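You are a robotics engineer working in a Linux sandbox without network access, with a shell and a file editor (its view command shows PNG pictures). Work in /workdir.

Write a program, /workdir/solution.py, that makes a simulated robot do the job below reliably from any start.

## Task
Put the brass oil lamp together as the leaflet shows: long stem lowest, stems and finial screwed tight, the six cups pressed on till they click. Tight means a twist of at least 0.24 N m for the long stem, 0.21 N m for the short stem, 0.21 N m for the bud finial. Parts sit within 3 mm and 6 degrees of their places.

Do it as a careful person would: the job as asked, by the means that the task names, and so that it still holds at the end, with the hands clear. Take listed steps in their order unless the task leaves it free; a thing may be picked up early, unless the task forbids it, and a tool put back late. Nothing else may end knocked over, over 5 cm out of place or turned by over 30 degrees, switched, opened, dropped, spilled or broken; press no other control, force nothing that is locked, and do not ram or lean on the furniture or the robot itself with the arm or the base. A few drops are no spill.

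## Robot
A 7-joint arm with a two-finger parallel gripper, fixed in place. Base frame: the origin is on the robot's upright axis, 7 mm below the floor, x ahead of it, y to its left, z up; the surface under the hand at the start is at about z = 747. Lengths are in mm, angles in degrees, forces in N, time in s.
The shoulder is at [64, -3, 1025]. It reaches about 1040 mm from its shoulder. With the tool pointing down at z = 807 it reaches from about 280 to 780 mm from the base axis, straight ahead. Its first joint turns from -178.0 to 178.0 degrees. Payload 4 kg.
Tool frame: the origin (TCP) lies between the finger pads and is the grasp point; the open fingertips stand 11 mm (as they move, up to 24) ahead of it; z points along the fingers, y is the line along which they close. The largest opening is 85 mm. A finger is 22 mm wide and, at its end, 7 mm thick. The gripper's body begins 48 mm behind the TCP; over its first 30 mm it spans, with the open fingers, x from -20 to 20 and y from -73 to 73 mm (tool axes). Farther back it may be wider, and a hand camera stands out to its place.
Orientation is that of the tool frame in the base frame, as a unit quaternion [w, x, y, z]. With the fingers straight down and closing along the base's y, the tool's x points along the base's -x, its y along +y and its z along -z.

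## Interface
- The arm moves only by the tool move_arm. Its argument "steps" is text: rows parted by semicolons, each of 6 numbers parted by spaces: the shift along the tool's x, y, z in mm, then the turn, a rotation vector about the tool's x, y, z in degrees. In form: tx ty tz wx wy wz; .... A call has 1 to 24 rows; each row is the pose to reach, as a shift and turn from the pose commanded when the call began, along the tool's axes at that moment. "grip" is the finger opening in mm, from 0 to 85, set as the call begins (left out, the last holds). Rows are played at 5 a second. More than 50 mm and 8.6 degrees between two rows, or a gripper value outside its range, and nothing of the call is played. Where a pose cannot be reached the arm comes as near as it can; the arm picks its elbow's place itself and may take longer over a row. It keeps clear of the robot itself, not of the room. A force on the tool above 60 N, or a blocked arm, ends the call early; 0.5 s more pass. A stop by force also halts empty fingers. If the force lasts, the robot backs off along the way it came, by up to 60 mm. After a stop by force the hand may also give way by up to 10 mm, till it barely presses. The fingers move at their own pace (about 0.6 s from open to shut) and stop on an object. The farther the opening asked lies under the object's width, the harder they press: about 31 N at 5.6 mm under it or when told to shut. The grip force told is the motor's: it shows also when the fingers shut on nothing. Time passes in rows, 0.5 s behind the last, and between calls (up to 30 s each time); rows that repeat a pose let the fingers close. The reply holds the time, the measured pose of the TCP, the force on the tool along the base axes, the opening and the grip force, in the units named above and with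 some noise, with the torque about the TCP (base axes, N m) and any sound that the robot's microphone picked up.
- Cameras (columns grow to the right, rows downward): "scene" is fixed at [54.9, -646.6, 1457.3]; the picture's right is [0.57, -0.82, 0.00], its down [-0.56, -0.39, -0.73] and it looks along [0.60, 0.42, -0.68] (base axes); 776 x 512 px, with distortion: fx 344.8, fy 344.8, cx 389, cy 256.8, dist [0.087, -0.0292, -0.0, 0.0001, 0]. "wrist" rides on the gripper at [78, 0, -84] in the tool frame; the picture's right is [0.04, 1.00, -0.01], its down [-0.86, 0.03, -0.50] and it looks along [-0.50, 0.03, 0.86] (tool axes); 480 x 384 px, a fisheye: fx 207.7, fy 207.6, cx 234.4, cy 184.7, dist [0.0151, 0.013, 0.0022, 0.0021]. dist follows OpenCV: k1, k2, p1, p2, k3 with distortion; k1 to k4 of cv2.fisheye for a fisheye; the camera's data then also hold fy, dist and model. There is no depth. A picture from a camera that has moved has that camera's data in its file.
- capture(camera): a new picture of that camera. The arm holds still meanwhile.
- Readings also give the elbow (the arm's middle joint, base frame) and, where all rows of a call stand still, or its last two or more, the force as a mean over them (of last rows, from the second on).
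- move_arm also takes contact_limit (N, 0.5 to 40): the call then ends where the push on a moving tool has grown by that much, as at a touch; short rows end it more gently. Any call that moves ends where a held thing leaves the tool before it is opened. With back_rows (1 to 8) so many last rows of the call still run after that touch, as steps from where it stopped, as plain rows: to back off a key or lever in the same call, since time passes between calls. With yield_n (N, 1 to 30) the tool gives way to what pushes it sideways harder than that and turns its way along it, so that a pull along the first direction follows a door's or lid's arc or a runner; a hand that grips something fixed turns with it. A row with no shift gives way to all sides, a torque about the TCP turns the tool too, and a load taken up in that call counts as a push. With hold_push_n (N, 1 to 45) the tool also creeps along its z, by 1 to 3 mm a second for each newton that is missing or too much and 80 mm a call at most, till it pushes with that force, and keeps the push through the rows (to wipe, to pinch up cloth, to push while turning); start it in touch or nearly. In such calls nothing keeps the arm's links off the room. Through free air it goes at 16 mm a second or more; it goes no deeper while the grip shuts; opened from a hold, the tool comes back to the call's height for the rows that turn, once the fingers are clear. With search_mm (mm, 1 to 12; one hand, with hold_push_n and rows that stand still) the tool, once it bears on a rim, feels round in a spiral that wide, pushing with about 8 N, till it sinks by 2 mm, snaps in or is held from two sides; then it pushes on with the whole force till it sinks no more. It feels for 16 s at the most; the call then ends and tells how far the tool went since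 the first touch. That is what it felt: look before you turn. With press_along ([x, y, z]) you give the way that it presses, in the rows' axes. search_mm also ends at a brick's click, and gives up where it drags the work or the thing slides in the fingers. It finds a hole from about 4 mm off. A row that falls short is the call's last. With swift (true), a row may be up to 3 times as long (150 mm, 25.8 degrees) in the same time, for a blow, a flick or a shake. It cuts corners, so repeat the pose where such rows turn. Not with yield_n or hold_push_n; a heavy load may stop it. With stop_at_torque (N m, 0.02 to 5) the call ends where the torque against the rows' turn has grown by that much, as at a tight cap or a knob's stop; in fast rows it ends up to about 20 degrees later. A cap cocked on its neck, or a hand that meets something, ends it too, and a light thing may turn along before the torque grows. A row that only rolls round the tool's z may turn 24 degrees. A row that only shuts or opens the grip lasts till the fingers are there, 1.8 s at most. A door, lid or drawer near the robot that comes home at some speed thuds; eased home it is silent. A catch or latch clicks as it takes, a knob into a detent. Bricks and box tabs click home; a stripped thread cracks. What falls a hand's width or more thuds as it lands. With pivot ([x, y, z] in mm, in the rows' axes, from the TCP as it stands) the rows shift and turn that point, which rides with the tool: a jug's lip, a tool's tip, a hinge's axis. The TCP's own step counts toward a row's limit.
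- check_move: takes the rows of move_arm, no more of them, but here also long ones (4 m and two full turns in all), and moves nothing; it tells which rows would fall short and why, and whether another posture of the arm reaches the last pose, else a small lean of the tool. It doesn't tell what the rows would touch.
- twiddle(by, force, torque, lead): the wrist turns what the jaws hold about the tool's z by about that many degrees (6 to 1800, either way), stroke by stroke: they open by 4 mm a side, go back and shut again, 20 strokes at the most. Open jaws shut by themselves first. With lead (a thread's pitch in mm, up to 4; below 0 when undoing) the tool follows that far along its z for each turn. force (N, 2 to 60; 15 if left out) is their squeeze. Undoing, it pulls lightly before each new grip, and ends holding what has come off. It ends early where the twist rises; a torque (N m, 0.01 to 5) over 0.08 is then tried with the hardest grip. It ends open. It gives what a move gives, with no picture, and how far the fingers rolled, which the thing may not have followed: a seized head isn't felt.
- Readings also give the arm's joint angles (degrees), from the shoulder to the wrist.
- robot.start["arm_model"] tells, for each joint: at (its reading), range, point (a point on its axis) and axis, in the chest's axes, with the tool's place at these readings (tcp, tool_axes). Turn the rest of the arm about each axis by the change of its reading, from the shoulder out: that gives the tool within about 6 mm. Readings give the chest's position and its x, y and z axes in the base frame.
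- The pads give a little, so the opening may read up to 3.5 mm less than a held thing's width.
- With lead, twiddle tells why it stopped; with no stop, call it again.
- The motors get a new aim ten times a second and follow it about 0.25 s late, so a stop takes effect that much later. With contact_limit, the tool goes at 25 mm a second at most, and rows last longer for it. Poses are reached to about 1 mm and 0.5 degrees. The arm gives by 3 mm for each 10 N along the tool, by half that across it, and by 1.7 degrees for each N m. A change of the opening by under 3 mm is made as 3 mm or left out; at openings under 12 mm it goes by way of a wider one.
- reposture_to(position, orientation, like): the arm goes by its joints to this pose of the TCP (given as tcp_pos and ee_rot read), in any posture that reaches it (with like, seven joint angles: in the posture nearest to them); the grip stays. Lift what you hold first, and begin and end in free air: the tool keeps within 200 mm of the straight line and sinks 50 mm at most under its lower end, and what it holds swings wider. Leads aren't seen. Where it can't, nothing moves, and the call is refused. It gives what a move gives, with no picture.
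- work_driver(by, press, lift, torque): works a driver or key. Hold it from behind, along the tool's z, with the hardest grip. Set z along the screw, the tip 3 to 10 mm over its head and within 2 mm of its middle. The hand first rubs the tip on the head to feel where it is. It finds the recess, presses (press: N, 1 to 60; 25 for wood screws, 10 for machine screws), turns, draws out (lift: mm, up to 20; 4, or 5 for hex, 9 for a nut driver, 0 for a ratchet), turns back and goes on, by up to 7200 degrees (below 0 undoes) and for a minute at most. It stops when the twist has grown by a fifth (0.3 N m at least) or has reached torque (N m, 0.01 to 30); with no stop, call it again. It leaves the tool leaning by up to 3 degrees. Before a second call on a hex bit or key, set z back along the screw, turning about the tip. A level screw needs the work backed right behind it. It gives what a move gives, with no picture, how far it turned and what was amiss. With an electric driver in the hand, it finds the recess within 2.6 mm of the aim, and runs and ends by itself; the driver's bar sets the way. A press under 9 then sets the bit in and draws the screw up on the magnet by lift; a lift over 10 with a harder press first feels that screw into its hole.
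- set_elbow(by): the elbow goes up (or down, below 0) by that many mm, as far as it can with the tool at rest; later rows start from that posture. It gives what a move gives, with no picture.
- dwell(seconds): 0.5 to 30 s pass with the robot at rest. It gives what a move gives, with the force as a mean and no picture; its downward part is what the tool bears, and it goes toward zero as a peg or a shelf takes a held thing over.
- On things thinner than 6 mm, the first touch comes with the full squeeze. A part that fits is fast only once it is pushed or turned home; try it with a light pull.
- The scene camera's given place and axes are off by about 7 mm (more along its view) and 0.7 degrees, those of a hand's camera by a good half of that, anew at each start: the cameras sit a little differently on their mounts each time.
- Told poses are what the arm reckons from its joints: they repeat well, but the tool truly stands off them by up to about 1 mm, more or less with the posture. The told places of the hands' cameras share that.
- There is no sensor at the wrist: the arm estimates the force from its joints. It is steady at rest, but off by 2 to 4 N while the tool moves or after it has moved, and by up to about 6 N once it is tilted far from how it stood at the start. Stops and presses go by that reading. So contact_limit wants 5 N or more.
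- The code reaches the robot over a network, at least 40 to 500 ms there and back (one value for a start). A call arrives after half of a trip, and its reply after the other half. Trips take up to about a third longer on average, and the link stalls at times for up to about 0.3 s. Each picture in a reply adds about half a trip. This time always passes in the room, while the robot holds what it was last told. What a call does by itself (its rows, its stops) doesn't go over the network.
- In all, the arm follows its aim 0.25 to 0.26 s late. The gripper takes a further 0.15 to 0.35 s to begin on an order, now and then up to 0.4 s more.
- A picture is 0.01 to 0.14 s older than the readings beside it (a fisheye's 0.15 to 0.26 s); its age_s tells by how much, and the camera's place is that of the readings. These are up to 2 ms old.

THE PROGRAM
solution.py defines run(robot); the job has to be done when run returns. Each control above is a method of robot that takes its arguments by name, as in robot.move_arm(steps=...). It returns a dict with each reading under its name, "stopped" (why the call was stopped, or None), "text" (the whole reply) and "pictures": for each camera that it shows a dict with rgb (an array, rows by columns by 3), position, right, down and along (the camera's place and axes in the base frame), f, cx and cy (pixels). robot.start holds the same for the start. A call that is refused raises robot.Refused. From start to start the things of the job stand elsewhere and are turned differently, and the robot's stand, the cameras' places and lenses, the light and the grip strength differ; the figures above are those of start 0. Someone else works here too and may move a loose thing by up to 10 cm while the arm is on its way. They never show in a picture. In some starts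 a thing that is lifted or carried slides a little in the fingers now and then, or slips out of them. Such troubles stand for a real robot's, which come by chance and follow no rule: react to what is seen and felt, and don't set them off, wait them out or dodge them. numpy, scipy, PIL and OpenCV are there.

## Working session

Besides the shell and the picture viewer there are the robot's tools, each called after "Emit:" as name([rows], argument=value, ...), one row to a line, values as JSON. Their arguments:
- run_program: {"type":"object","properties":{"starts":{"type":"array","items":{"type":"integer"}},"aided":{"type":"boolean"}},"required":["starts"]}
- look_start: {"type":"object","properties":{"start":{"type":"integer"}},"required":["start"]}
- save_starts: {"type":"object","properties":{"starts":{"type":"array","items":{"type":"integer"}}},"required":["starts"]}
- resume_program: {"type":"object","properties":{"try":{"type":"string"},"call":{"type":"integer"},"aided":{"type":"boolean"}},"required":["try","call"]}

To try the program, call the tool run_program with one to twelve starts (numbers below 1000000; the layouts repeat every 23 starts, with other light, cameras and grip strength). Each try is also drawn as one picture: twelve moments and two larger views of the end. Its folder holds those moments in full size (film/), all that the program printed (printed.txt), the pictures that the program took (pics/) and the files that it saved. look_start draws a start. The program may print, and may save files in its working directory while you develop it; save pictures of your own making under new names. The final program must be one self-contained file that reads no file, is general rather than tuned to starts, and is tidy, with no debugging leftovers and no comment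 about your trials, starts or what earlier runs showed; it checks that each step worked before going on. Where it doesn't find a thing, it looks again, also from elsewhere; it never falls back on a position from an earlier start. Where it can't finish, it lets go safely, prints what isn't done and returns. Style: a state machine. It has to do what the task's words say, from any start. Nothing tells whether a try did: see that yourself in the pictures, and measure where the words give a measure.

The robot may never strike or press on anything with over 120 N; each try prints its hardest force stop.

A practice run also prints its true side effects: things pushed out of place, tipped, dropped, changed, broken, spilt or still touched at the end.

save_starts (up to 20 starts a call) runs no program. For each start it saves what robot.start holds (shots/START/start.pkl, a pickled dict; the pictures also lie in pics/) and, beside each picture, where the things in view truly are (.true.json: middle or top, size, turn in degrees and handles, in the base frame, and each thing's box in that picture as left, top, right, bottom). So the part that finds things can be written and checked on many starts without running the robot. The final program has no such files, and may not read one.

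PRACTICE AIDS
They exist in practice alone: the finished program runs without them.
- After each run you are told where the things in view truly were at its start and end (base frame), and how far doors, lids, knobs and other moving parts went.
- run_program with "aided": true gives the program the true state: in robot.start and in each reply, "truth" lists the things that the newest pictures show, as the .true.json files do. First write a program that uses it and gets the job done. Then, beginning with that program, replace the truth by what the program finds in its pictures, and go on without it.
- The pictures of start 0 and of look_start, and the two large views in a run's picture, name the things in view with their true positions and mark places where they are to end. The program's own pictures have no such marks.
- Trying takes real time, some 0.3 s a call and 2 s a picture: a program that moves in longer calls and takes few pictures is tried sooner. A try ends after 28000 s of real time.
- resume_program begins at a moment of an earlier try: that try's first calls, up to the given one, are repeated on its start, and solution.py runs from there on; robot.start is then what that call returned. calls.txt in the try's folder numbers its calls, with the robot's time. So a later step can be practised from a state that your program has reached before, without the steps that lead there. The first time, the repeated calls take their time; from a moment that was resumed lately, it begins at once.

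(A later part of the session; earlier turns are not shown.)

```bash
cd /workdir && ls && ls runs | tail -20 && ls runs/020_start17 runs/020_start6 && cat runs/020_start17/log.txt | cut -c1-260
```

```text
dev
pics
runs
shots
solution.py
src
start0
008_start11
008_start17
008_start20
008_start6
008_start8
009_start17
010_start17
011_start17
012_start17
013_start17
014_start17
015_start17
016_start17
017_start17
018_start17
018_start7
019_start17
019_start7
020_start17
020_start6
runs/020_start17:
calls.txt
film
film.png
log.txt
pics
printed.txt
shots.pkl
solution.py

runs/020_start6:
calls.txt
film
film.png
log.txt
pics
printed.txt
shots.pkl
solution.py
  48.1 FIND_FOOT [621.8   8.4 886.1   0.2   0.1 124. ] open 85.0 j3,7 [-25.6, 112.6]
  48.1    shared [0.612, -2.222, -7.063, 0.294, 0.02, 0.111, 749.944, 0.946, 0.095] missing [] lying [] site [ 490.  -170.   749.9]
  48.1 == lamp foot False PICK
  61.0    follow #14 lamp foot True moved [ 0.4 -0.1  0. ] sup 0.89 err(tool) [-0.6 -0.1 -0.1] tilt 0
  64.5    lower False [675.6 135.7 815.8] above -0.4 [ 1.2  0.5 -1.1]
  68.4 PICK [630.4  12.5 841.1  -0.2   0.3  -0.2] open 7.3 j3,7 [1.4, 0.5]
  73.9    hold #16 [0.7 0.3] err(tool) [-0.9  0.8 -1.3] tilt 0
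  77.5    lower True [ 490.7 -170.6  816. ] above 14.1 [  0.1   0.3 -13.1]
  81.3 SET_DOWN [462.9 -21.6 855.5  -0.1  -0.1  -2.1] open 17.3 j3,7 [9.3, 4.1]
  81.3 == drip pan True PICK
  85.8    follow #17 drip pan True moved [1.2 0.7 0. ] sup 0.64 err(tool) [ 1.2  0.2 -0.5] tilt 0
  89.5    lower False [503.  263.1 777.5] above -1.0 [ 0.2 -1.2 -1.1]
  92.9 PICK [514.9  30.7 803.1  -0.1  -0.2   0.1] open 24.0 j3,7 [-4.9, -3.8]
  97.3    follow #19 lamp foot True moved [-0.5  0.2  0. ] sup 0.98 err(tool) [-0.6  0.5 -0.1] tilt 0
  97.3    hold #19 [1.1 0.1] err(tool) [ 1.6  1.  -1.1] tilt 0
 102.2 ALIGN [462.9 -21.5 846.9   0.1  -0.3   1.6] open 24.0 j3,7 [9.0, 8.1]
 106.2    lower True [ 491.6 -170.8  815.5] above 9.0 [ 3.  -0.7  1.6]
 106.2 INSERT [464.3 -21.6 815.5  -0.2  -0.4   1.7] open 24.0 j3,7 [8.4, 8.6]
 109.0 LET_GO [462.8 -21.6 846.6  -0.1  -0.2   2.3] open 33.2 j3,7 [8.8, 8.4]
 109.0 == long stem True PICK
 112.7    follow #20 long stem True moved [0.1 0.1 0. ] sup 0.95 err(tool) [-0.7  0.3 -0.5] tilt 0
 117.7    lower False [ 746.9 -118.5  799.6] above -0.6 [ 1.4  1.  -0.2]
 121.7 PICK [698.   -9.8 825.   -0.    0.1  -0.1] open 30.8 j3,7 [7.0, 2.1]
 125.4    follow #22 lamp True moved [ 0.3 -0.7  0. ] sup 1.00 err(tool) [ 0.2  0.1 -0.1] tilt 0
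 125.4    hold #22 [3.1 0.9] err(tool) [ 0.3  0.3 -1.2] tilt 0
 131.0 ALIGN [466.  -21.6 871.6   0.2   0.9   2.1] open 30.0 j3,7 [7.5, 7.1]
 133.0    lower True [ 492.4 -171.8  863.5] above 10.5 [-0.5  1.1 -1.6]
 133.0 INSERT [465.4 -21.7 863.5   0.1   1.    2.1] open 30.0 j3,7 [7.5, 7.2]
 198.7    twiddle False 800.0 None [ 491.2 -171.1  861.8]
 251.1    twiddle True 462.0 the twist at the wrist rose to the torque asked for [ 490.4 -170.8  860. ]
 258.4    press [-0.4 -0.4  0. ] aim [ -2.6   1.7 -12.1] F [-2.7  0.2 25.4]
 263.8 SCREW [ 463.2  -21.6  860.7    0.1   -0.6 -107.3] open 28.9 j3,7 [35.0, -84.2]
 271.6    follow #23 lamp True moved [-0.  2.  0.] sup 0.83 err(tool) [-1.4 -0.3 -0.1] tilt 0
 271.6 LET_GO [424.  -21.7 935.6   0.1   0.    0.2] open 42.1 j3,7 [12.4, 5.9]
 271.6 == branch ring False PICK
 277.8    follow #24 branch ring True moved [ 0.2 -0.9  0. ] sup 0.77 err(tool) [-0.6  0.7 -0.8] tilt 0
 281.5    lower False [817.2 334.6 782.6] above -0.2 [ 1.4 -0.5  0.3]
 284.9 PICK [827.9  23.8 807.4  -0.2 -25.    0.3] open 23.5 j3,7 [1.0, 0.6]
 287.1    hold #26 [0.4 1. ] err(tool) [-1.3 -0.1 -0.6] tilt 0
 291.0    lower True [662.5 247.4 783.1] above 14.2 [ 2.4  0.5 -1.3]
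 293.7 SET_DOWN [651.6  22.3 809.3   0.4 -25.2   1.8] open 33.5 j3,7 [-0.9, 2.2]
 293.7 == branch ring True PICK
 295.9    follow #27 branch ring True moved [ 0.1 -0.2  0. ] sup 0.76 err(tool) [-1.1  0.2 -0.5] tilt 0
 299.0    lower False [669.9 250.1 780.1] above -0.8 [-0.6 -0.1 -1. ]
 302.4 PICK [659.4  22.3 805.2  -0.2  -0.1  -0. ] open 23.5 j3,7 [0.9, 0.2]
 306.8    follow #29 lamp True moved [ 0.4 -0.5  0. ] sup 0.90 err(tool) [ 0.1  0.9 -0.1] tilt 0
 306.8    hold #29 [1.  0.9] err(tool) [ 0.8  0.6 -0.5] tilt 0
 312.2 ALIGN [462.8 -21.5 925.7   0.4  -0.4  -1.7] open 23.5 j3,7 [13.8, 5.7]
 316.2    lower True [ 491.3 -169.4  894. ] above 8.6 [ 0.6  1.  -1.1]
 316.2 INSERT [463.5 -21.5 894.    0.3  -0.4  -1.7] open 23.5 j3,7 [13.3, 6.3]
 319.0 LET_GO [463.  -21.5 921.7   0.3  -0.4  -1.7] open 33.5 j3,7 [13.7, 5.7]
 319.0 == oil cup False PICK
 331.0    follow #30 oil cup True moved [ 0.1 -0.3  0. ] sup 1.00 err(tool) [-0.8  0.5 -0.9] tilt 0
 334.3    lower False [769.8  63.3 784.4] above 0.4 [0.3 1.  0.4]
 338.2 PICK [712.3   5.  809.2  -0.1 -12.2   0.2] open 38.3 j3,7 [5.0, 3.1]
 339.9    hold #32 [2.2 0.1] err(tool) [-1.   0.5 -0.4] tilt 0
 343.8    lower True [708.  110.  784.7] above 13.8 [ 1.4 -0.1  0.2]
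 346.6 SET_DOWN [657.5   9.6 817.2   0.2 -12.3   1.5] open 48.9 j3,7 [3.2, 4.3]
 346.6 == short stem False PICK
 356.7    follow #33 short stem True moved [-0.4 -2.1  0. ] sup 1.00 err(tool) [-0.5  0.2 -1.3] tilt 0
 362.3    lower False [671.7 545.3 797.5] above 0.0 [ 1.2 -0.1  0.6]
 365.5 PICK [819.2  41.7 822.4  -0.  -24.9   0.3] open 25.9 j3,7 [-1.1, -0.1]
 369.0    hold #35 [4.4 0.8] err(tool) [-0.8  0.4 -0.7] tilt 0
 373.1    lower True [546.9 428.  797.2] above 9.6 [ 2.   1.5 -0.1]
 376.4 SET_DOWN [647.2  41.2 862.2   0.1 -25.5   0.8] open 36.5 j3,7 [-1.9, -1.0]
 376.4 == short stem True PICK
 386.1    follow #36 short stem True moved [0.4 0.5 0. ] sup 0.94 err(tool) [-0.5  0.  -0.9] tilt 0
 390.5    lower False [550.5 431.7 798.2] above -0.4 [ 1.5  1.4 -0.9]
 393.9 PICK [653.4  41.3 823.6   0.1   0.1  -0.2] open 25.7 j3,7 [-1.7, -0.7]
 399.4    follow #38 lamp True moved [0.2 0.6 0. ] sup 0.99 err(tool) [-0.8  0.7 -0.1] tilt 0 yaw err [0.5]
 399.4    hold #38 [2.3 2. ] err(tool) [-0.5  0.8 -0.6] tilt 0
 404.7 ALIGN [463.9 -21.5 942.9   0.5   0.2  -2.1] open 25.7 j3,7 [18.6, 7.3]
 406.7    lower True [ 491.2 -169.4  932.9] above 8.5 [1.1 2.1 0.4]
 406.7 INSERT [463.4 -21.5 932.9   0.2   0.2  -2.1] open 25.7 j3,7 [18.5, 7.3]
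 471.5    twiddle False 800.0 None [ 491.7 -169.3  930.4]
 516.5    twiddle True 451.0 the twist at the wrist rose to the torque asked for [ 491.8 -169.2  929. ]
 523.1    press [0. 0. 0.] aim [ -1.8   1.1 -14.2] F [-0.4  1.7 24.5]
 528.3 SCREW [ 463.9  -21.4  929.5    0.    -0.2 -106.6] open 25.7 j3,7 [38.9, -87.2]
 535.4    follow #39 lamp True moved [-0.3 -0.1  0. ] sup 0.95 err(tool) [-1.1 -0.5 -0.1] tilt 0 yaw err [0.1]
 535.4 LET_GO [423.6 -21.4 995.7  -0.1  -0.1   0.3] open 36.5 j3,7 [16.9, 6.0]
 535.4 == short stem True SURVEY
 550.3    follow #42 lamp False moved [0. 0. 0.] sup 0.00 err(tool) [ 1.2 -0.3 -0.1] tilt 0 yaw err [0.1]
 570.2    follow #48 lamp True moved [-0.1  0.1  0. ] sup 0.92 err(tool) [-0.7 -1.1 -0.3] tilt 0 yaw err [0.1]
 570.2 SURVEY [400.3  12.4 999.6   0.2 -12.1   0.3] open 85.0 j3,7 [8.3, 2.4]
 570.2    shared [0.612, -2.222, -7.063, 0.294, 0.02, 0.111, 749.944, 0.946, 0.095] missing [] lying [] site [ 491.2 -169.7  749.9]
 570.2 == crown dish True PICK
 576.6    follow #49 crown dish True moved [ 0.2 -0.2  0. ] sup 0.78 err(tool) [-0.6 -0.1 -0.5] tilt 0
 579.8    lower False [688.1  27.2 772.8] above -0.3 [0.8 1.9 0. ]
 583.7 PICK [628.7   2.5 798.    0.1  -0.    0.1] open 52.9 j3,7 [11.5, 6.7]
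 587.9    follow #51 lamp True moved [ 0.2 -0.2  0. ] sup 0.97 err(tool) [-0.2  1.  -0.1] tilt 0 yaw err [0.1]
 587.9    hold #51 [1.4 0.4] err(tool) [-0.5  0.3 -0.8] tilt 0
 594.0 ALIGN [463.2 -21.4 978.4   0.    0.4   2. ] open 52.4 j3,7 [24.6, 12.3]
 598.0    lower True [ 491.4 -169.   946.8] above 8.4 [0.6 0.5 0.2]
 598.0 INSERT [463.5 -21.4 946.8   0.    0.4   2.1] open 52.1 j3,7 [23.9, 13.1]
 601.0 LET_GO [463.3 -21.4 982.6   0.1   0.1   2. ] open 62.4 j3,7 [24.3, 12.0]
 601.0 == bud finial True PICK
 608.5    follow #52 bud finial True moved [-0.3 -0.   0. ] sup 0.74 err(tool) [-1.2 -0.3 -0.4] tilt 0
 613.2    lower False [510.4 494.1 776.8] above -0.1 [1.  1.2 1.6]
 616.6 PICK [668.4  47.6 802.   -0.   -0.1  -0.1] open 27.3 j3,7 [5.5, 2.3]
 623.3    follow #54 lamp True moved [0.3 0.3 0. ] sup 0.97 err(tool) [-1.   0.5 -0.1] tilt 0 yaw err [0.2]
 623.3    hold #54 [3.7 0.5] err(tool) [-0.6 -0.4 -0.6] tilt 0
 628.9 ALIGN [465.1 -21.3 984.9   0.   -0.6   7.8] open 27.3 j3,7 [26.3, 18.5]
 631.0    lower True [ 492.9 -168.8  976.8] above 10.3 [-0.2  1.7  0.5]
 631.0 INSERT [464.8 -21.3 976.8   0.   -0.6   7.8] open 27.3 j3,7 [26.1, 18.7]
 635.8    twiddle False 0.0 the jaws are shut, and hold nothing [ 491.6 -168.5  977.1]
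 638.0    twiddle False 0.0 the jaws are shut, and hold nothing [ 491.6 -168.5  977.1]
 640.2    twiddle False 0.0 the jaws are shut, and hold nothing [ 491.6 -168.5  977.1]
 647.0    press [-0.6  0.3 -3.9] aim [ -2.1   1.4 -18. ] F [-1.6  1.7 23.4]
 652.3 SCREW [463.2 -21.4 973.3   0.2  -0.8   1. ] open 0.0 j3,7 [27.2, 12.5]
 656.8    follow #55 lamp True moved [-0.4  0.1  0. ] sup 0.94 err(tool) [-1.3 -0.6 -0.1] tilt 0 yaw err [-0.1]
 656.8 LET_GO [ 423.7  -21.5 1038.8    0.    -0.2    0. ] open 36.7 j3,7 [27.9, 8.5]
 656.8 == oil cup True PICK
 667.9    follow #56 oil cup True moved [-0.1 -0.3  0. ] sup 0.64 err(tool) [-1.6  0.7 -0.7] tilt 0
 671.1    lower False [ 651.2 -121.9  783.8] above -0.4 [-0.3  0.8  1.4]
 675.0 PICK [604.6 -11.7 809.6   0.   -0.    0.1] open 38.3 j3,7 [21.0, 12.6]
 678.8    follow #58 lamp True moved [ 0.3 -0.2  0. ] sup 0.96 err(tool) [-0.4  1.  -0.1] tilt 0 yaw err [0.0]
 678.8    hold #58 [1.5 1.2] err(tool) [-0.6  0.3 -1.1] tilt 1
 686.2 ALIGN [525.6 -20.8 915.1   0.1   0.1  31. ] open 38.3 j3,7 [21.3, 42.2]
 688.5    lower True [ 551.4 -187.6  904.5] above 9.5 [-0.3  0.9  0.5]
 688.5 INSERT [526.1 -20.9 904.5   0.1   0.2  31.2] open 38.3 j3,7 [20.9, 42.5]
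 694.2     ['heard: snap'] [ 550.7 -187.4  902.9]
 694.2    press [-0.7  0.2 -1.6] aim [ -4.4   2.3 -25. ] F [-3.6  1.2 37.8]
 695.9 PRESS [525.4 -20.9 903.   -0.2  -1.   31.2] open 38.3 j3,7 [20.6, 42.4]
 698.8 LET_GO [525.4 -20.9 937.4  -0.2  -1.   31.2] open 48.9 j3,7 [21.0, 41.4]
 698.8 == oil cup True PICK
 708.4    follow #59 oil cup True moved [-0.1  0.1  0. ] sup 0.91 err(tool) [-1.8  0.2 -0.7] tilt 0
 711.7    lower False [460.    4.4 784.6] above 0.4 [ 0.8  1.  -0.6]
 714.9 PICK [400.1   0.7 809.4   0.1  -0.1  -0.2] open 38.3 j3,7 [15.5, 14.6]
 718.1    follow #61 lamp True moved [-0.  0.  0.] sup 0.96 err(tool) [-1.   0.5 -0.1] tilt 0 yaw err [0.2]
 718.1    hold #61 [0.8 2.2] err(tool) [-0.8  0.6 -0.7] tilt 0
 724.2 ALIGN [501.5 -27.4 915.9   0.2   0.1 -76.3] open 38.3 j3,7 [47.0, -51.2]
 726.5    lower True [ 506.2 -230.1  905.1] above 9.5 [0.  2.4 1.6]
 726.5 INSERT [502.2 -27.3 905.1   0.2   0.1 -76.4] open 38.3 j3,7 [46.4, -50.8]
 732.1     ['heard: snap'] [ 506.4 -229.9  903.6]
 732.1    press [ 0.2  0.2 -1.5] aim [ -4.3   2.7 -25. ] F [-1.5  3.8 41.2]
 734.0 PRESS [502.3 -27.2 903.7   0.1  -0.4 -76.4] open 38.3 j3,7 [46.1, -50.8]
 736.9 LET_GO [501.6 -27.2 937.7   0.1  -0.4 -76.4] open 48.3 j3,7 [47.2, -52.6]
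 736.9 == oil cup True PICK
 747.1    follow #62 oil cup True moved [-0.7 -0.1  0. ] sup 0.69 err(tool) [-2.1  0.4 -0.7] tilt 0
 750.3    lower False [590.7 -13.  784.1] above -0.1 [1.6 0.6 0. ]
 753.8 PICK [531.1  -1.5 809.4   0.   -0.    0.1] open 37.3 j3,7 [19.1, 14.0]
 757.9    follow #64 lamp True moved [0.1 0.1 0. ] sup 0.94 err(tool) [-0.5  1.  -0.1] tilt 0 yaw err [0.3]
 757.9    hold #64 [1.3 0.4] err(tool) [-1.1  0.5 -0.3] tilt 0
 767.4 ALIGN [493.6 -14.7 915.3  -0.1  -0.2  85.5] open 37.3 j3,7 [9.0, 90.2]
 769.7    lower True [ 536.9 -126.7  904.5] above 9.4 [-0.7 -0.2  1.3]
 769.7 INSERT [493.6 -14.9 904.5  -0.1  -0.3  85.7] open 37.3 j3,7 [8.8, 90.4]
 775.4     ['heard: snap'] [ 537.3 -126.9  903.2]
 775.4    press [ 0.4 -0.2 -1.3] aim [ -4.3   1.9 -25. ] F [-2.4 -0.9 37.9]
 777.3 PRESS [494.  -14.9 903.3  -0.   -0.6  85.6] open 37.3 j3,7 [8.3, 90.3]
 780.1 LET_GO [494.3 -14.9 937.9  -0.   -0.6  85.6] open 48.9 j3,7 [8.3, 89.8]
 780.1 == oil cup True PICK
 785.6    follow #65 oil cup True moved [-0.6  0.1  0. ] sup 0.80 err(tool) [-1.5  0.2 -0.7] tilt 0
 789.0    lower False [752.3 -13.2 784. ] above -0.2 [ 0.9  0.1 -0.9]
 792.4 PICK [691.9  -1.1 808.9  -0.2   0.1  -0. ] open 37.5 j3,7 [22.4, 7.5]
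 796.6    follow #67 lamp True moved [ 0.3 -0.3  0. ] sup 0.95 err(tool) [-0.4  0.6 -0.1] tilt 0 yaw err [0.3]
 796.6    hold #67 [1.4 0.3] err(tool) [-1.1  0.3 -0.7] tilt 0
 804.6 ALIGN [ 440.3  -28.8  916.     0.3    0.  -134.5] open 37.5 j3,7 [63.1, -99.8]
 806.6    lower True [ 447.5 -211.9  908.5] above 13.5 [ 3.8  1.9 -0.4]
 811.0    lower True [ 447.6 -211.7  904.4] above 9.4 [ 3.   0.9 -0.6]
 811.0 INSERT [ 441.8  -28.6  904.4    0.5   -0.2 -134.4] open 37.5 j3,7 [61.9, -98.7]
 815.5     ['heard: snap'] [ 447.7 -211.8  903. ]
 815.5    press [ 0.1 -0.1 -1.4] aim [ -1.9   1.9 -20. ] F [-0.9  2.6 38.4]
 817.1 PRESS [ 442.2  -28.6  903.1    0.5   -0.3 -134.5] open 37.5 j3,7 [61.6, -98.7]
 820.0 LET_GO [ 441.6  -28.6  937.9    1.    -0.5 -134.4] open 48.9 j3,7 [63.7, -101.0]
 820.0 == oil cup True PICK
 829.7    follow #68 oil cup True moved [-0.2 -0.4  0. ] sup 0.80 err(tool) [-1.6 -0.2 -0.7] tilt 0
 833.9    lower False [516.4 140.7 784.1] above -0.1 [ 0.1  1.  -0.2]
 837.8 PICK [477.9  17.1 808.6   0.    0.1  -0. ] open 38.3 j3,7 [15.5, 12.7]
 841.6    follow #70 lamp True moved [-0.2  0.2  0. ] sup 0.94 err(tool) [-0.8  0.6 -0.1] tilt 0 yaw err [0.4]
 841.6    hold #70 [1.3 0.7] err(tool) [-0.4  0.  -0.5] tilt 0
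 852.0 ALIGN [430.5 -14.6 916.   -0.   -0.2 148.2] open 38.3 j3,7 [3.2, 150.0]
 854.3    lower True [ 477.6 -109.4  904.5] above 9.4 [ 0.8 -0.2  1.6]
 854.3 INSERT [431.8 -14.7 904.5  -0.   -0.1 148.4] open 38.3 j3,7 [3.0, 150.1]
 859.9     ['heard: snap'] [ 477.9 -109.3  903.3]
 859.9    press [ 0.3  0.1 -1.2] aim [ -4.4   2.1 -25. ] F [-1.2  0.3 42.4]
 861.8 PRESS [432.4 -14.7 903.4  -0.3  -0.6 148.5] open 38.3 j3,7 [2.5, 149.5]
 864.6 LET_GO [431.9 -14.6 937.9  -0.6  -1.  148.4] open 48.3 j3,7 [2.4, 148.8]
 864.6 == oil cup True PICK
 870.3    follow #71 oil cup True moved [-0.5 -0.2  0. ] sup 0.88 err(tool) [-1.3  0.6 -0.7] tilt 0
 875.5    lower False [709.9 110.4 783.8] above -0.4 [ 1.  -0.4 -0.1]
 879.4 PICK [659.2   9.6 809.    0.   -0.   -0.1] open 38.3 j3,7 [28.1, 12.6]
 883.8    follow #73 lamp True moved [-0.1 -0.2  0. ] sup 0.94 err(tool) [-0.3  0.9 -0.1] tilt 0 yaw err [0.4]
 883.8    hold #73 [1.5 0.2] err(tool) [-1.   0.9 -0.6] tilt 0
 892.1 ALIGN [402.  -22.2 915.    0.    0.2  38.9] open 38.3 j3,7 [33.8, 55.1]
 894.5    lower True [ 431.9 -151.8  904.5] above 9.5 [-0.9  0.3 -0.6]
 894.5 INSERT [401.8 -22.2 904.5   0.    0.2  38.9] open 38.3 j3,7 [33.1, 55.8]
 899.0     ['heard: snap'] [ 431.  -152.   903.2]
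 899.0    press [-0.9 -0.2 -1.3] aim [ -3.8   1.7 -20. ] F [-4.6  3.5 39.9]
 900.5 PRESS [401.2 -22.3 903.4   0.4  -0.4  39. ] open 38.3 j3,7 [32.5, 56.2]
 903.3 LET_GO [400.6 -22.2 937.5   0.4  -0.7  38.9] open 48.9 j3,7 [33.5, 53.6]
 903.3 == oil cup True INSPECT
 908.3    follow #75 lamp True moved [-0.3 -0.   0. ] sup 0.76 err(tool) [-1.  -0.6 -0.1] tilt 0
 908.3 INSPECT [ 441.2   -5.7 1038.2   -0.     0.3    0.1] open 85.0 j3,7 [38.5, 13.1]
 911.4 WITHDRAW [ 399.3   12.5 1084.    -0.3  -12.3    0.1] open 85.0 j3,7 [29.0, 2.1]
```

```bash
cd /workdir && cat src/f_job.py
```

```text
# --------------------------------------------------------------------------- the job

class State(Enum):
    FIND_FOOT = auto()
    SURVEY = auto()
    CHOOSE = auto()
    PICK = auto()
    SET_DOWN = auto()
    ALIGN = auto()
    INSERT = auto()
    SCREW = auto()
    PRESS = auto()
    LET_GO = auto()
    INSPECT = auto()
    RECOVER = auto()
    WITHDRAW = auto()
    END = auto()


@dataclass
class Held:
    """A part in the fingers, with its pose in the tool frame."""
    part: Part
    in_hand: Pose


class Job:
    """The state machine: each state is the method of its name, which returns the next state."""

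    MOST_TROUBLES = 25
    SWEEP = ((-32, 430, 15), (-28, 600, 28), (0, 600, 28), (28, 600, 28), (32, 430, 15), (0, 400, 12))
    ROUND_THE_FOOT = ((0, 30, 140, 10), (0, 0, 130, 70), (-120, 0, 130, 50), (-90, 28, 155, 10),
                      (-90, 0, 220, 70), (90, 0, 220, 70), (90, 28, 155, 10), (120, 0, 130, 50))

    def __init__(self, robot):
        self.robot, self.arm, self.eye = robot, Arm(robot), Eye(table_guess=745.0)
        self.bench = Bench(self.eye)
        self.plan = Planner(self.arm, self.bench)
        self.to_stack = list(STACK)
        self.shoulder_height = FOOT.height - STUD_LENGTH    # where the next part of the stack comes to sit
        self.free_pegs = []                                 # in the lamp's frame
        self.cups_left = CUP_COUNT
        self.faults = []
        self.table_bearing = self.lamp_site = self.last_seen = self.given_up_on = None
        self.target = self.held = self.seat = None
        self.fitting = False

    def run(self):
        state, troubles = State.FIND_FOOT, 0
        while state is not State.END:
            try:
                state = getattr(self, state.name.lower())()
            except (Trouble, self.robot.Refused) as trouble:
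                print(f"{state.name}: {trouble}")
                troubles += 1
                if state is State.WITHDRAW:
                    state = State.END
                else:
                    state = State.RECOVER if troubles < self.MOST_TROUBLES else State.WITHDRAW
        undone = [f"the {kind.name} is not on" for kind in self.to_stack] + self.faults
        undone += [f"{self.cups_left} of the cups are not on"] * (self.cups_left > 0)
        print("Not done: " + "; ".join(undone) if undone else "The lamp is put together.")

    # ---- looking and moving

    def look(self):
        picture = self.robot.capture(camera="wrist")["pictures"]["wrist"]
        view = View(picture, self.eye.seat, self.arm.tool, self.arm.opening)
        self.bench.forget_moved(view, self.held and self.held.part)
        return view

    def travel(self, goal, opening=None):
        way = self.plan.way(goal, opening or self.arm.opening, self.held)
        self.arm.go(*way, step=30.0 if self.held else 45.0, **({"grip": float(opening)} if opening else {}))

    def sweep(self, direction, height=240.0):
        """Poses from which the wrist camera sees the table on both sides of that direction."""
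        return [self.arm.drawn_in(Pose(at_height(self.arm.shoulder + reach * heading(direction + aside),
                                                 self.eye.table + height), tool_turn(direction + aside, lean)))
                for aside, reach, lean in self.SWEEP]

    def looks_from(self, poses):
        views = []
        for pose in poses:
            if self.lamp_site is None:
                self.arm.go(pose)
            else:
                self.travel(pose, 85)
            views.append(self.look())
        return views

    def overhead(self, place, yaw=0.0):
        """A pose clear of the lamp's top from which the camera looks down on that place."""
        yaw += self.arm.outward(place)
        height = self.eye.table + 150
        if level_distance(place, self.bench.lamp.pos) < 280:
            height = max(height, self.eye.top(self.bench.lamp)[2] + 45)
        place = place - 40 * heading(yaw)
        place += max(330 - self.arm.range_of(place), 0) * heading(self.arm.outward(place))
        return self.arm.drawn_in(Pose(at_height(place, height), tool_turn(yaw)))

    def missing(self):
        """The kinds of the parts that are still needed and whose places are not known."""
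        kinds = self.to_stack + [CUP] * self.cups_left
        for part in self.bench.loose:
            kinds.remove(part.kind)
        return kinds

    def holds(self, kind):
        return abs(self.arm.opening + 1 - kind.grip.width * self.eye.scale) < 4.5

    def release(self):
        """Opens the fingers and lifts them clear of the part."""
        part = self.held.part
        self.arm.grip(part.kind.grip.width * self.eye.scale + 10)
        self.held = None
        self.arm.rise(max(self.plan.hover(self.arm.aim, part).pos[2] - self.arm.aim.pos[2], 20))

    # ---- states

    def find_foot(self):
        """Finds the kit, and measures table, kit and camera from views all round the foot."""
        arm, eye, bench = self.arm, self.eye, self.bench
        scene = View(self.robot.capture(camera="scene")["pictures"]["scene"], np.zeros(6))
        directions = [arm.outward(place) for place, _ in TableMap([scene], eye.table + 15).lumps(20)[:1]]
        for direction in [*directions, 0, -50, 50]:
            poses = self.sweep(direction)
            arm.repose(poses[0])
            views = self.looks_from(poses)
            if bench.find_foot(views):
                break
        else:
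            raise Trouble("the lamp foot was not found")
        out, foot = arm.outward(bench.lamp.pos), bench.lamp.pos
        views += self.looks_from(
            arm.drawn_in(Pose(foot - back * heading(out + yaw) - 30 * bool(yaw) * heading(out) + height * UP,
                              tool_turn(out + yaw, lean))) for yaw, lean, height, back in self.ROUND_THE_FOOT)
        if not bench.find_foot(views):
            raise Trouble("the views of the lamp foot do not agree")
        bench.find(views, self.missing())
        eye.fit(views, bench.others(), (4, 2), calibrate=True)
        bench.chart(views, out)
        self.table_bearing = out
        self.lamp_site = self.plan.free_place(bench.lamp, self.plan.LAMP_ROOM * eye.scale + 10, self.plan.LAMP_RANGE)
        return State.CHOOSE

    def survey(self):
        """Looks for the lamp and for missing parts: near where one was last seen, then all over the table."""
        bench = self.bench
        height = max(240.0, bench.lamp.kind.height * self.eye.scale + 50)
        rounds = [self.sweep(self.table_bearing + aside, height) for aside in (0, 16, -16)]
        if self.last_seen is not None:
            rounds.insert(0, [self.overhead(self.last_seen, yaw) for yaw in (0, -80, 80)])
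        lamp_found = False
        for poses in rounds:
            views = self.looks_from(poses)
            lamp_found = lamp_found or bench.refind_lamp(views)
            bench.find(views, self.missing(), fallen=True)
            if lamp_found and not self.missing():
                break
        self.last_seen, self.given_up_on = None, self.missing()
        if not lamp_found:
            raise Trouble("the lamp was not found")
        return State.CHOOSE

    def choose(self):
        """Decides which part to take next, and whether to fit it or only to set it down elsewhere."""
        bench, plan, lamp = self.bench, self.plan, self.bench.lamp
        if self.missing() and self.missing() != self.given_up_on:
            return State.SURVEY
        if not self.to_stack and not self.cups_left:
            return State.INSPECT
        due = self.to_stack[0] if self.to_stack else CUP
        if level_distance(lamp.pos, self.lamp_site) < 25 or lamp.kind is not FOOT:
            self.lamp_site = lamp.pos
        to_shift = [part for part in bench.loose if RING in self.to_stack and level_distance(
            part.pos, self.lamp_site) < (plan.LAMP_ROOM - 25 + max(part.kind.radius, 35)) * self.eye.scale]
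        to_shift += [lamp] * (self.lamp_site is not lamp.pos)
        to_shift += [part for part in bench.loose
                     if (part.kind is due or due is SHORT) and not to_shift and not plan.straight(part)]
        to_fit = sorted((part for part in bench.loose if part.kind is due), key=lambda p: level_distance(p.pos, lamp.pos))
        if not to_shift and not to_fit:
            print(f"No {due.name} was found.")
            return State.WITHDRAW
        self.target, self.fitting = (to_shift + to_fit)[0], not to_shift
        return State.PICK

    def pick(self):
        """Hovers over the part till a close look shows it where it is expected, then takes it."""
        arm, plan, part = self.arm, self.plan, self.target
        self.last_seen = part.pos
        for _ in range(4):
            grasp, expected = plan.grasp(part), part.pos
            self.travel(plan.hover(grasp, part), plan.wide(part.kind))
            if not self.bench.follow([self.look()], part) or part not in self.bench.others():
                self.bench.loose = self.bench.others(part)[part is not self.bench.lamp:]
                raise Trouble(f"the {part.kind.name} is no longer in its place")
            if level_distance(part.pos, expected) < 4:
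                break
        grasp = grasp.shifted(part.pos - expected)
        arm.settle(plan.hover(grasp, part).shifted(-12 * UP))
        if arm.lower(grasp.pos[2], step=5.0):
            if arm.tool.pos[2] > grasp.pos[2] + 5:
                raise Trouble(f"the fingers met something on their way down to the {part.kind.name}")
            arm.go(arm.aim.shifted(1.5 * UP))
        arm.grip(0)
        if not self.holds(part.kind):
            raise Trouble(f"the fingers shut to {arm.opening} mm on the {part.kind.name}")
        in_hand = arm.tool.inverse() @ part.pose
        off_middle = in_hand.to_outer(self.eye.scale * part.kind.grip.height * UP)[1]
        self.held = Held(part, in_hand.shifted([0, -off_middle * (part is not self.bench.lamp), 0]))
        self.look()
        arm.rise(25, step=13.0)
        if not self.holds(part.kind):
            raise Trouble(f"the {part.kind.name} did not come up")
        return State.ALIGN if self.fitting and grasp.rot[2, 2] < -0.999 else State.SET_DOWN

    def check_hold(self, view):
        """Measures how the part sits in the fingers now; returns how far it has slid and turned."""
        held, tool = self.held, self.arm.tool
        held.part.pose = before = tool @ held.in_hand
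        covers = self.bench.covers([view], self.bench.others(held.part))
        self.eye.fit([view], [held.part], (8, 4, 2, 1.5), spread=(3, 0.3, 2, 0, 1.5, 0), about=tool, covers=covers)
        slid = np.linalg.norm(held.part.pos - before.pos)
        turned = np.linalg.norm(turn_onto(held.part.pose.rot[:, 2], before.rot[:, 2]))
        if slid > 2.5 or turned > 4:
            held.in_hand = tool.inverse() @ held.part.pose
        held.part.pose = tool @ held.in_hand
        return slid, turned

    def set_down(self):
        """Stands the held part on free cloth; one that cannot be stood up yet is laid ready for that."""
        arm, plan, held, part = self.arm, self.plan, self.held, self.held.part
        part.pose = arm.aim @ held.in_hand
        place = self.lamp_site
        if part is not self.bench.lamp:
            place = plan.free_place(part, part.kind.radius * self.eye.scale + 35, plan.PART_RANGE, self.lamp_site)
        for height in (30, 10):
            axis = part.pose.rot[:, 2]
            upright = held.in_hand.rot[2, 2] < -0.5
            wanted = UP if upright else turn(part.kind.rests[0] * heading(bearing(axis) + 90)) @ UP
            target = self.bench.resting(part.kind, place, turn(turn_onto(axis, wanted)) @ part.pose.rot).pose
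            goal = plan.placing(held, target, lambda pose: -20 * (pose @ held.in_hand).rot[:, 2] @ heading(arm.outward(place)))
            self.travel(goal.shifted(height * UP))
            if height > 10:
                self.check_hold(self.look())
        if not arm.lower(goal.pos[2] - 14):
            raise Trouble(f"the {part.kind.name} did not touch the table")
        pose = arm.tool @ held.in_hand
        part.pose = Pose(at_height(pose.pos, target.pos[2]), (goal @ held.in_hand).rot)
        self.release()
        return State.CHOOSE

    def align(self):
        """Looks down on the lamp and at the held part, then brings the part over its stud or peg."""
        arm, eye, lamp, held = self.arm, self.eye, self.bench.lamp, self.held
        yaw = arm.outward(lamp.pos)
        yaw += np.clip(wrap(bearing(lamp.pos - arm.aim.pos) - yaw), -100, 100)
        height = max(eye.top(lamp)[2] + 25, eye.table + 130) + held.in_hand.pos[2]
        self.travel(arm.drawn_in(Pose(at_height(lamp.pos - 95 * heading(yaw), height), tool_turn(yaw))))
        view = self.look()
        if not self.bench.follow([view], lamp, [Part(held.part.kind, arm.tool @ held.in_hand)]):
            self.last_seen = lamp.pos
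            raise Trouble("the lamp is no longer in its place")
        slid, turned = self.check_hold(view)
        if slid > 7 or turned > 4:
            print(f"The {held.part.kind.name} has slid in the fingers; taking it anew.")
            return State.SET_DOWN
        if held.part.kind is CUP:
            self.seat = max(self.free_pegs, key=lambda peg: level_distance(eye.points(lamp, peg), arm.shoulder))
            tip = at_height(self.seat, self.seat[2] + PEG_TOP - PEG_FOOT)
        else:
            self.seat, tip = (0, 0, self.shoulder_height), lamp.kind.height * UP
        rot = held.part.pose.rot
        goal = self.plan.placing(held, Pose(eye.points(lamp, tip), turn(turn_onto(rot[:, 2], UP)) @ rot))
        self.travel(goal.shifted(25 * UP))
        arm.settle(goal.shifted(5 * UP))
        return State.INSERT

    def insert(self):
        """Lowers the part over its stud or peg; where it lands on top, tries again a little to the side."""
        arm, kind = self.arm, self.held.part.kind
        over = arm.aim
        home = self.eye.points(self.bench.lamp, self.seat)[2] + over.pos[2] - (over @ self.held.in_hand).pos[2]
        home += THREAD_LENGTH * bool(kind.twist) + 1.0 * (kind is CUP)
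        tries = [(0, 0)] + [(2.6, angle) for angle in range(0, 360, 60)] + [(5, angle) for angle in range(15, 360, 30)]
        for radius, angle in tries:
            if radius:
                arm.go(Pose(at_height(arm.aim.pos, over.pos[2]), over.rot))
                arm.go(over.shifted(radius * over.rot @ heading(angle)))
            arm.lower(home - 9)
            for _ in range(3):
                height = arm.tool.pos[2]
                if height < home + 2.3:
                    break
                pushed = arm.aim.shifted(-4 * UP)
                arm.play([pushed.shifted(1.3 * heading(side)) for side in range(0, 360, 60)] + [pushed])
                arm.ease()
                if arm.tool.pos[2] > height - 0.7:
                    break
                arm.lower(home - 9)
            if not self.holds(kind) or arm.tool.pos[2] < home - 5:
                raise Trouble(f"the {kind.name} is not where it should be in the fingers")
            if arm.tool.pos[2] < home + 2.3:
                self.held.part.pose = arm.tool @ self.held.in_hand
                return State.SCREW if kind.twist else State.PRESS if kind is CUP else State.LET_GO
        raise Trouble(f"the {kind.name} would not go on")

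    def screw(self):
        """Runs the part down its thread, then tightens it while pushing the lamp onto the cloth."""
        arm, part = self.arm, self.held.part
        yaw = bearing(arm.aim.rot[:, 0])
        arm.grip(arm.opening + 9)
        arm.settle(Pose(at_height(part.pos, arm.tool.pos[2]), tool_turn(yaw)))
        tight = any(arm.twiddle(by, 1.6 * part.kind.twist) for by in (800, 560, 200))
        arm.go(Pose(arm.aim.pos, tool_turn(arm.outward(part.pos) + np.clip(arm.reading["joint angles"][6], -90, 90))))
        arm.grip(0)
        arm.press(25)
        pushed, twists = arm.aim, []
        for stroke in range(3):
            arm.play([pushed @ Pose(np.zeros(3), turn((6 * stroke + angle) * UP)) for angle in (2, 4, 6)])
            twists.append(arm.reading["ft_torque"][2])
        arm.ease()
        print(f"The {part.kind.name} took a twist of {max(twists):.2f} N m.", twists, tight)
        if not tight and max(twists) < 1.5 * part.kind.twist:
            self.faults.append(f"the {part.kind.name} did not come tight")
        return State.LET_GO

    def press(self):
        """Presses the cup home till it clicks."""
        arm = self.arm
        arm.press(52, until=lambda: arm.heard("snap", "click"))
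        clicked = arm.heard("snap", "click")
        arm.ease()
        if not clicked:
            raise Trouble("the cup did not click")
        return State.LET_GO

    def let_go(self):
        """Counts the part to the lamp and takes the hand off it."""
        lamp, part = self.bench.lamp, self.held.part
        spin = bearing((lamp.pose.inverse() @ part.pose).rot[:, 0])
        pose = Pose(np.array(self.seat, float), turn(spin * UP))
        lamp.kind = lamp.kind.joined(part.kind, pose)
        self.bench.loose = [other for other in self.bench.loose if other is not part]
        if part.kind is CUP:
            self.free_pegs.remove(self.seat)
            self.cups_left -= 1
        else:
            self.to_stack.remove(part.kind)
            self.shoulder_height += part.kind.height - STUD_LENGTH * bool(part.kind.twist)
        if part.kind is RING:
            self.free_pegs = [tuple(pose.to_outer(PEG_CIRCLE * heading(a) + PEG_FOOT * UP)) for a in range(0, 360, 60)]
        self.release()
        if part.kind.twist:
            self.travel(self.overhead(lamp.pos))
            self.arm.raise_elbow()
            self.bench.follow([self.look()], lamp)
        return State.CHOOSE

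    def inspect(self):
        """Looks whether the lamp shows all its parts."""
        lamp = self.bench.lamp
        views = self.looks_from([self.overhead(lamp.pos + aside * heading(self.arm.outward(lamp.pos) + 90))
                                 for aside in (-130, 130)])
        if not self.bench.refind_lamp(views):
            self.faults.append("the lamp does not look as it should")
        return State.WITHDRAW

    def recover(self):
        """Sets down what is still held, or lets go and looks where things are now."""
        arm = self.arm
        if self.lamp_site is None:
            return State.FIND_FOOT
        arm.ease()
        if self.held and self.holds(self.held.part.kind):
            arm.rise(35)
            return State.SET_DOWN
        if self.held:
            self.last_seen = arm.tool.pos
            self.bench.loose = [part for part in self.bench.loose if part is not self.held.part]
            self.held = None
        arm.grip(arm.opening + 15)
        arm.rise(40)
        return State.SURVEY

    def withdraw(self):
        """Ends with an empty hand, well clear of everything."""
        if self.held and self.holds(self.held.part.kind):
            self.set_down()
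        self.held = None
        if self.lamp_site is not None:
            self.travel(self.sweep(self.table_bearing, self.bench.lamp.kind.height * self.eye.scale + 90)[-1], 85)
        return State.END


def run(robot):
    Job(robot).run()
```

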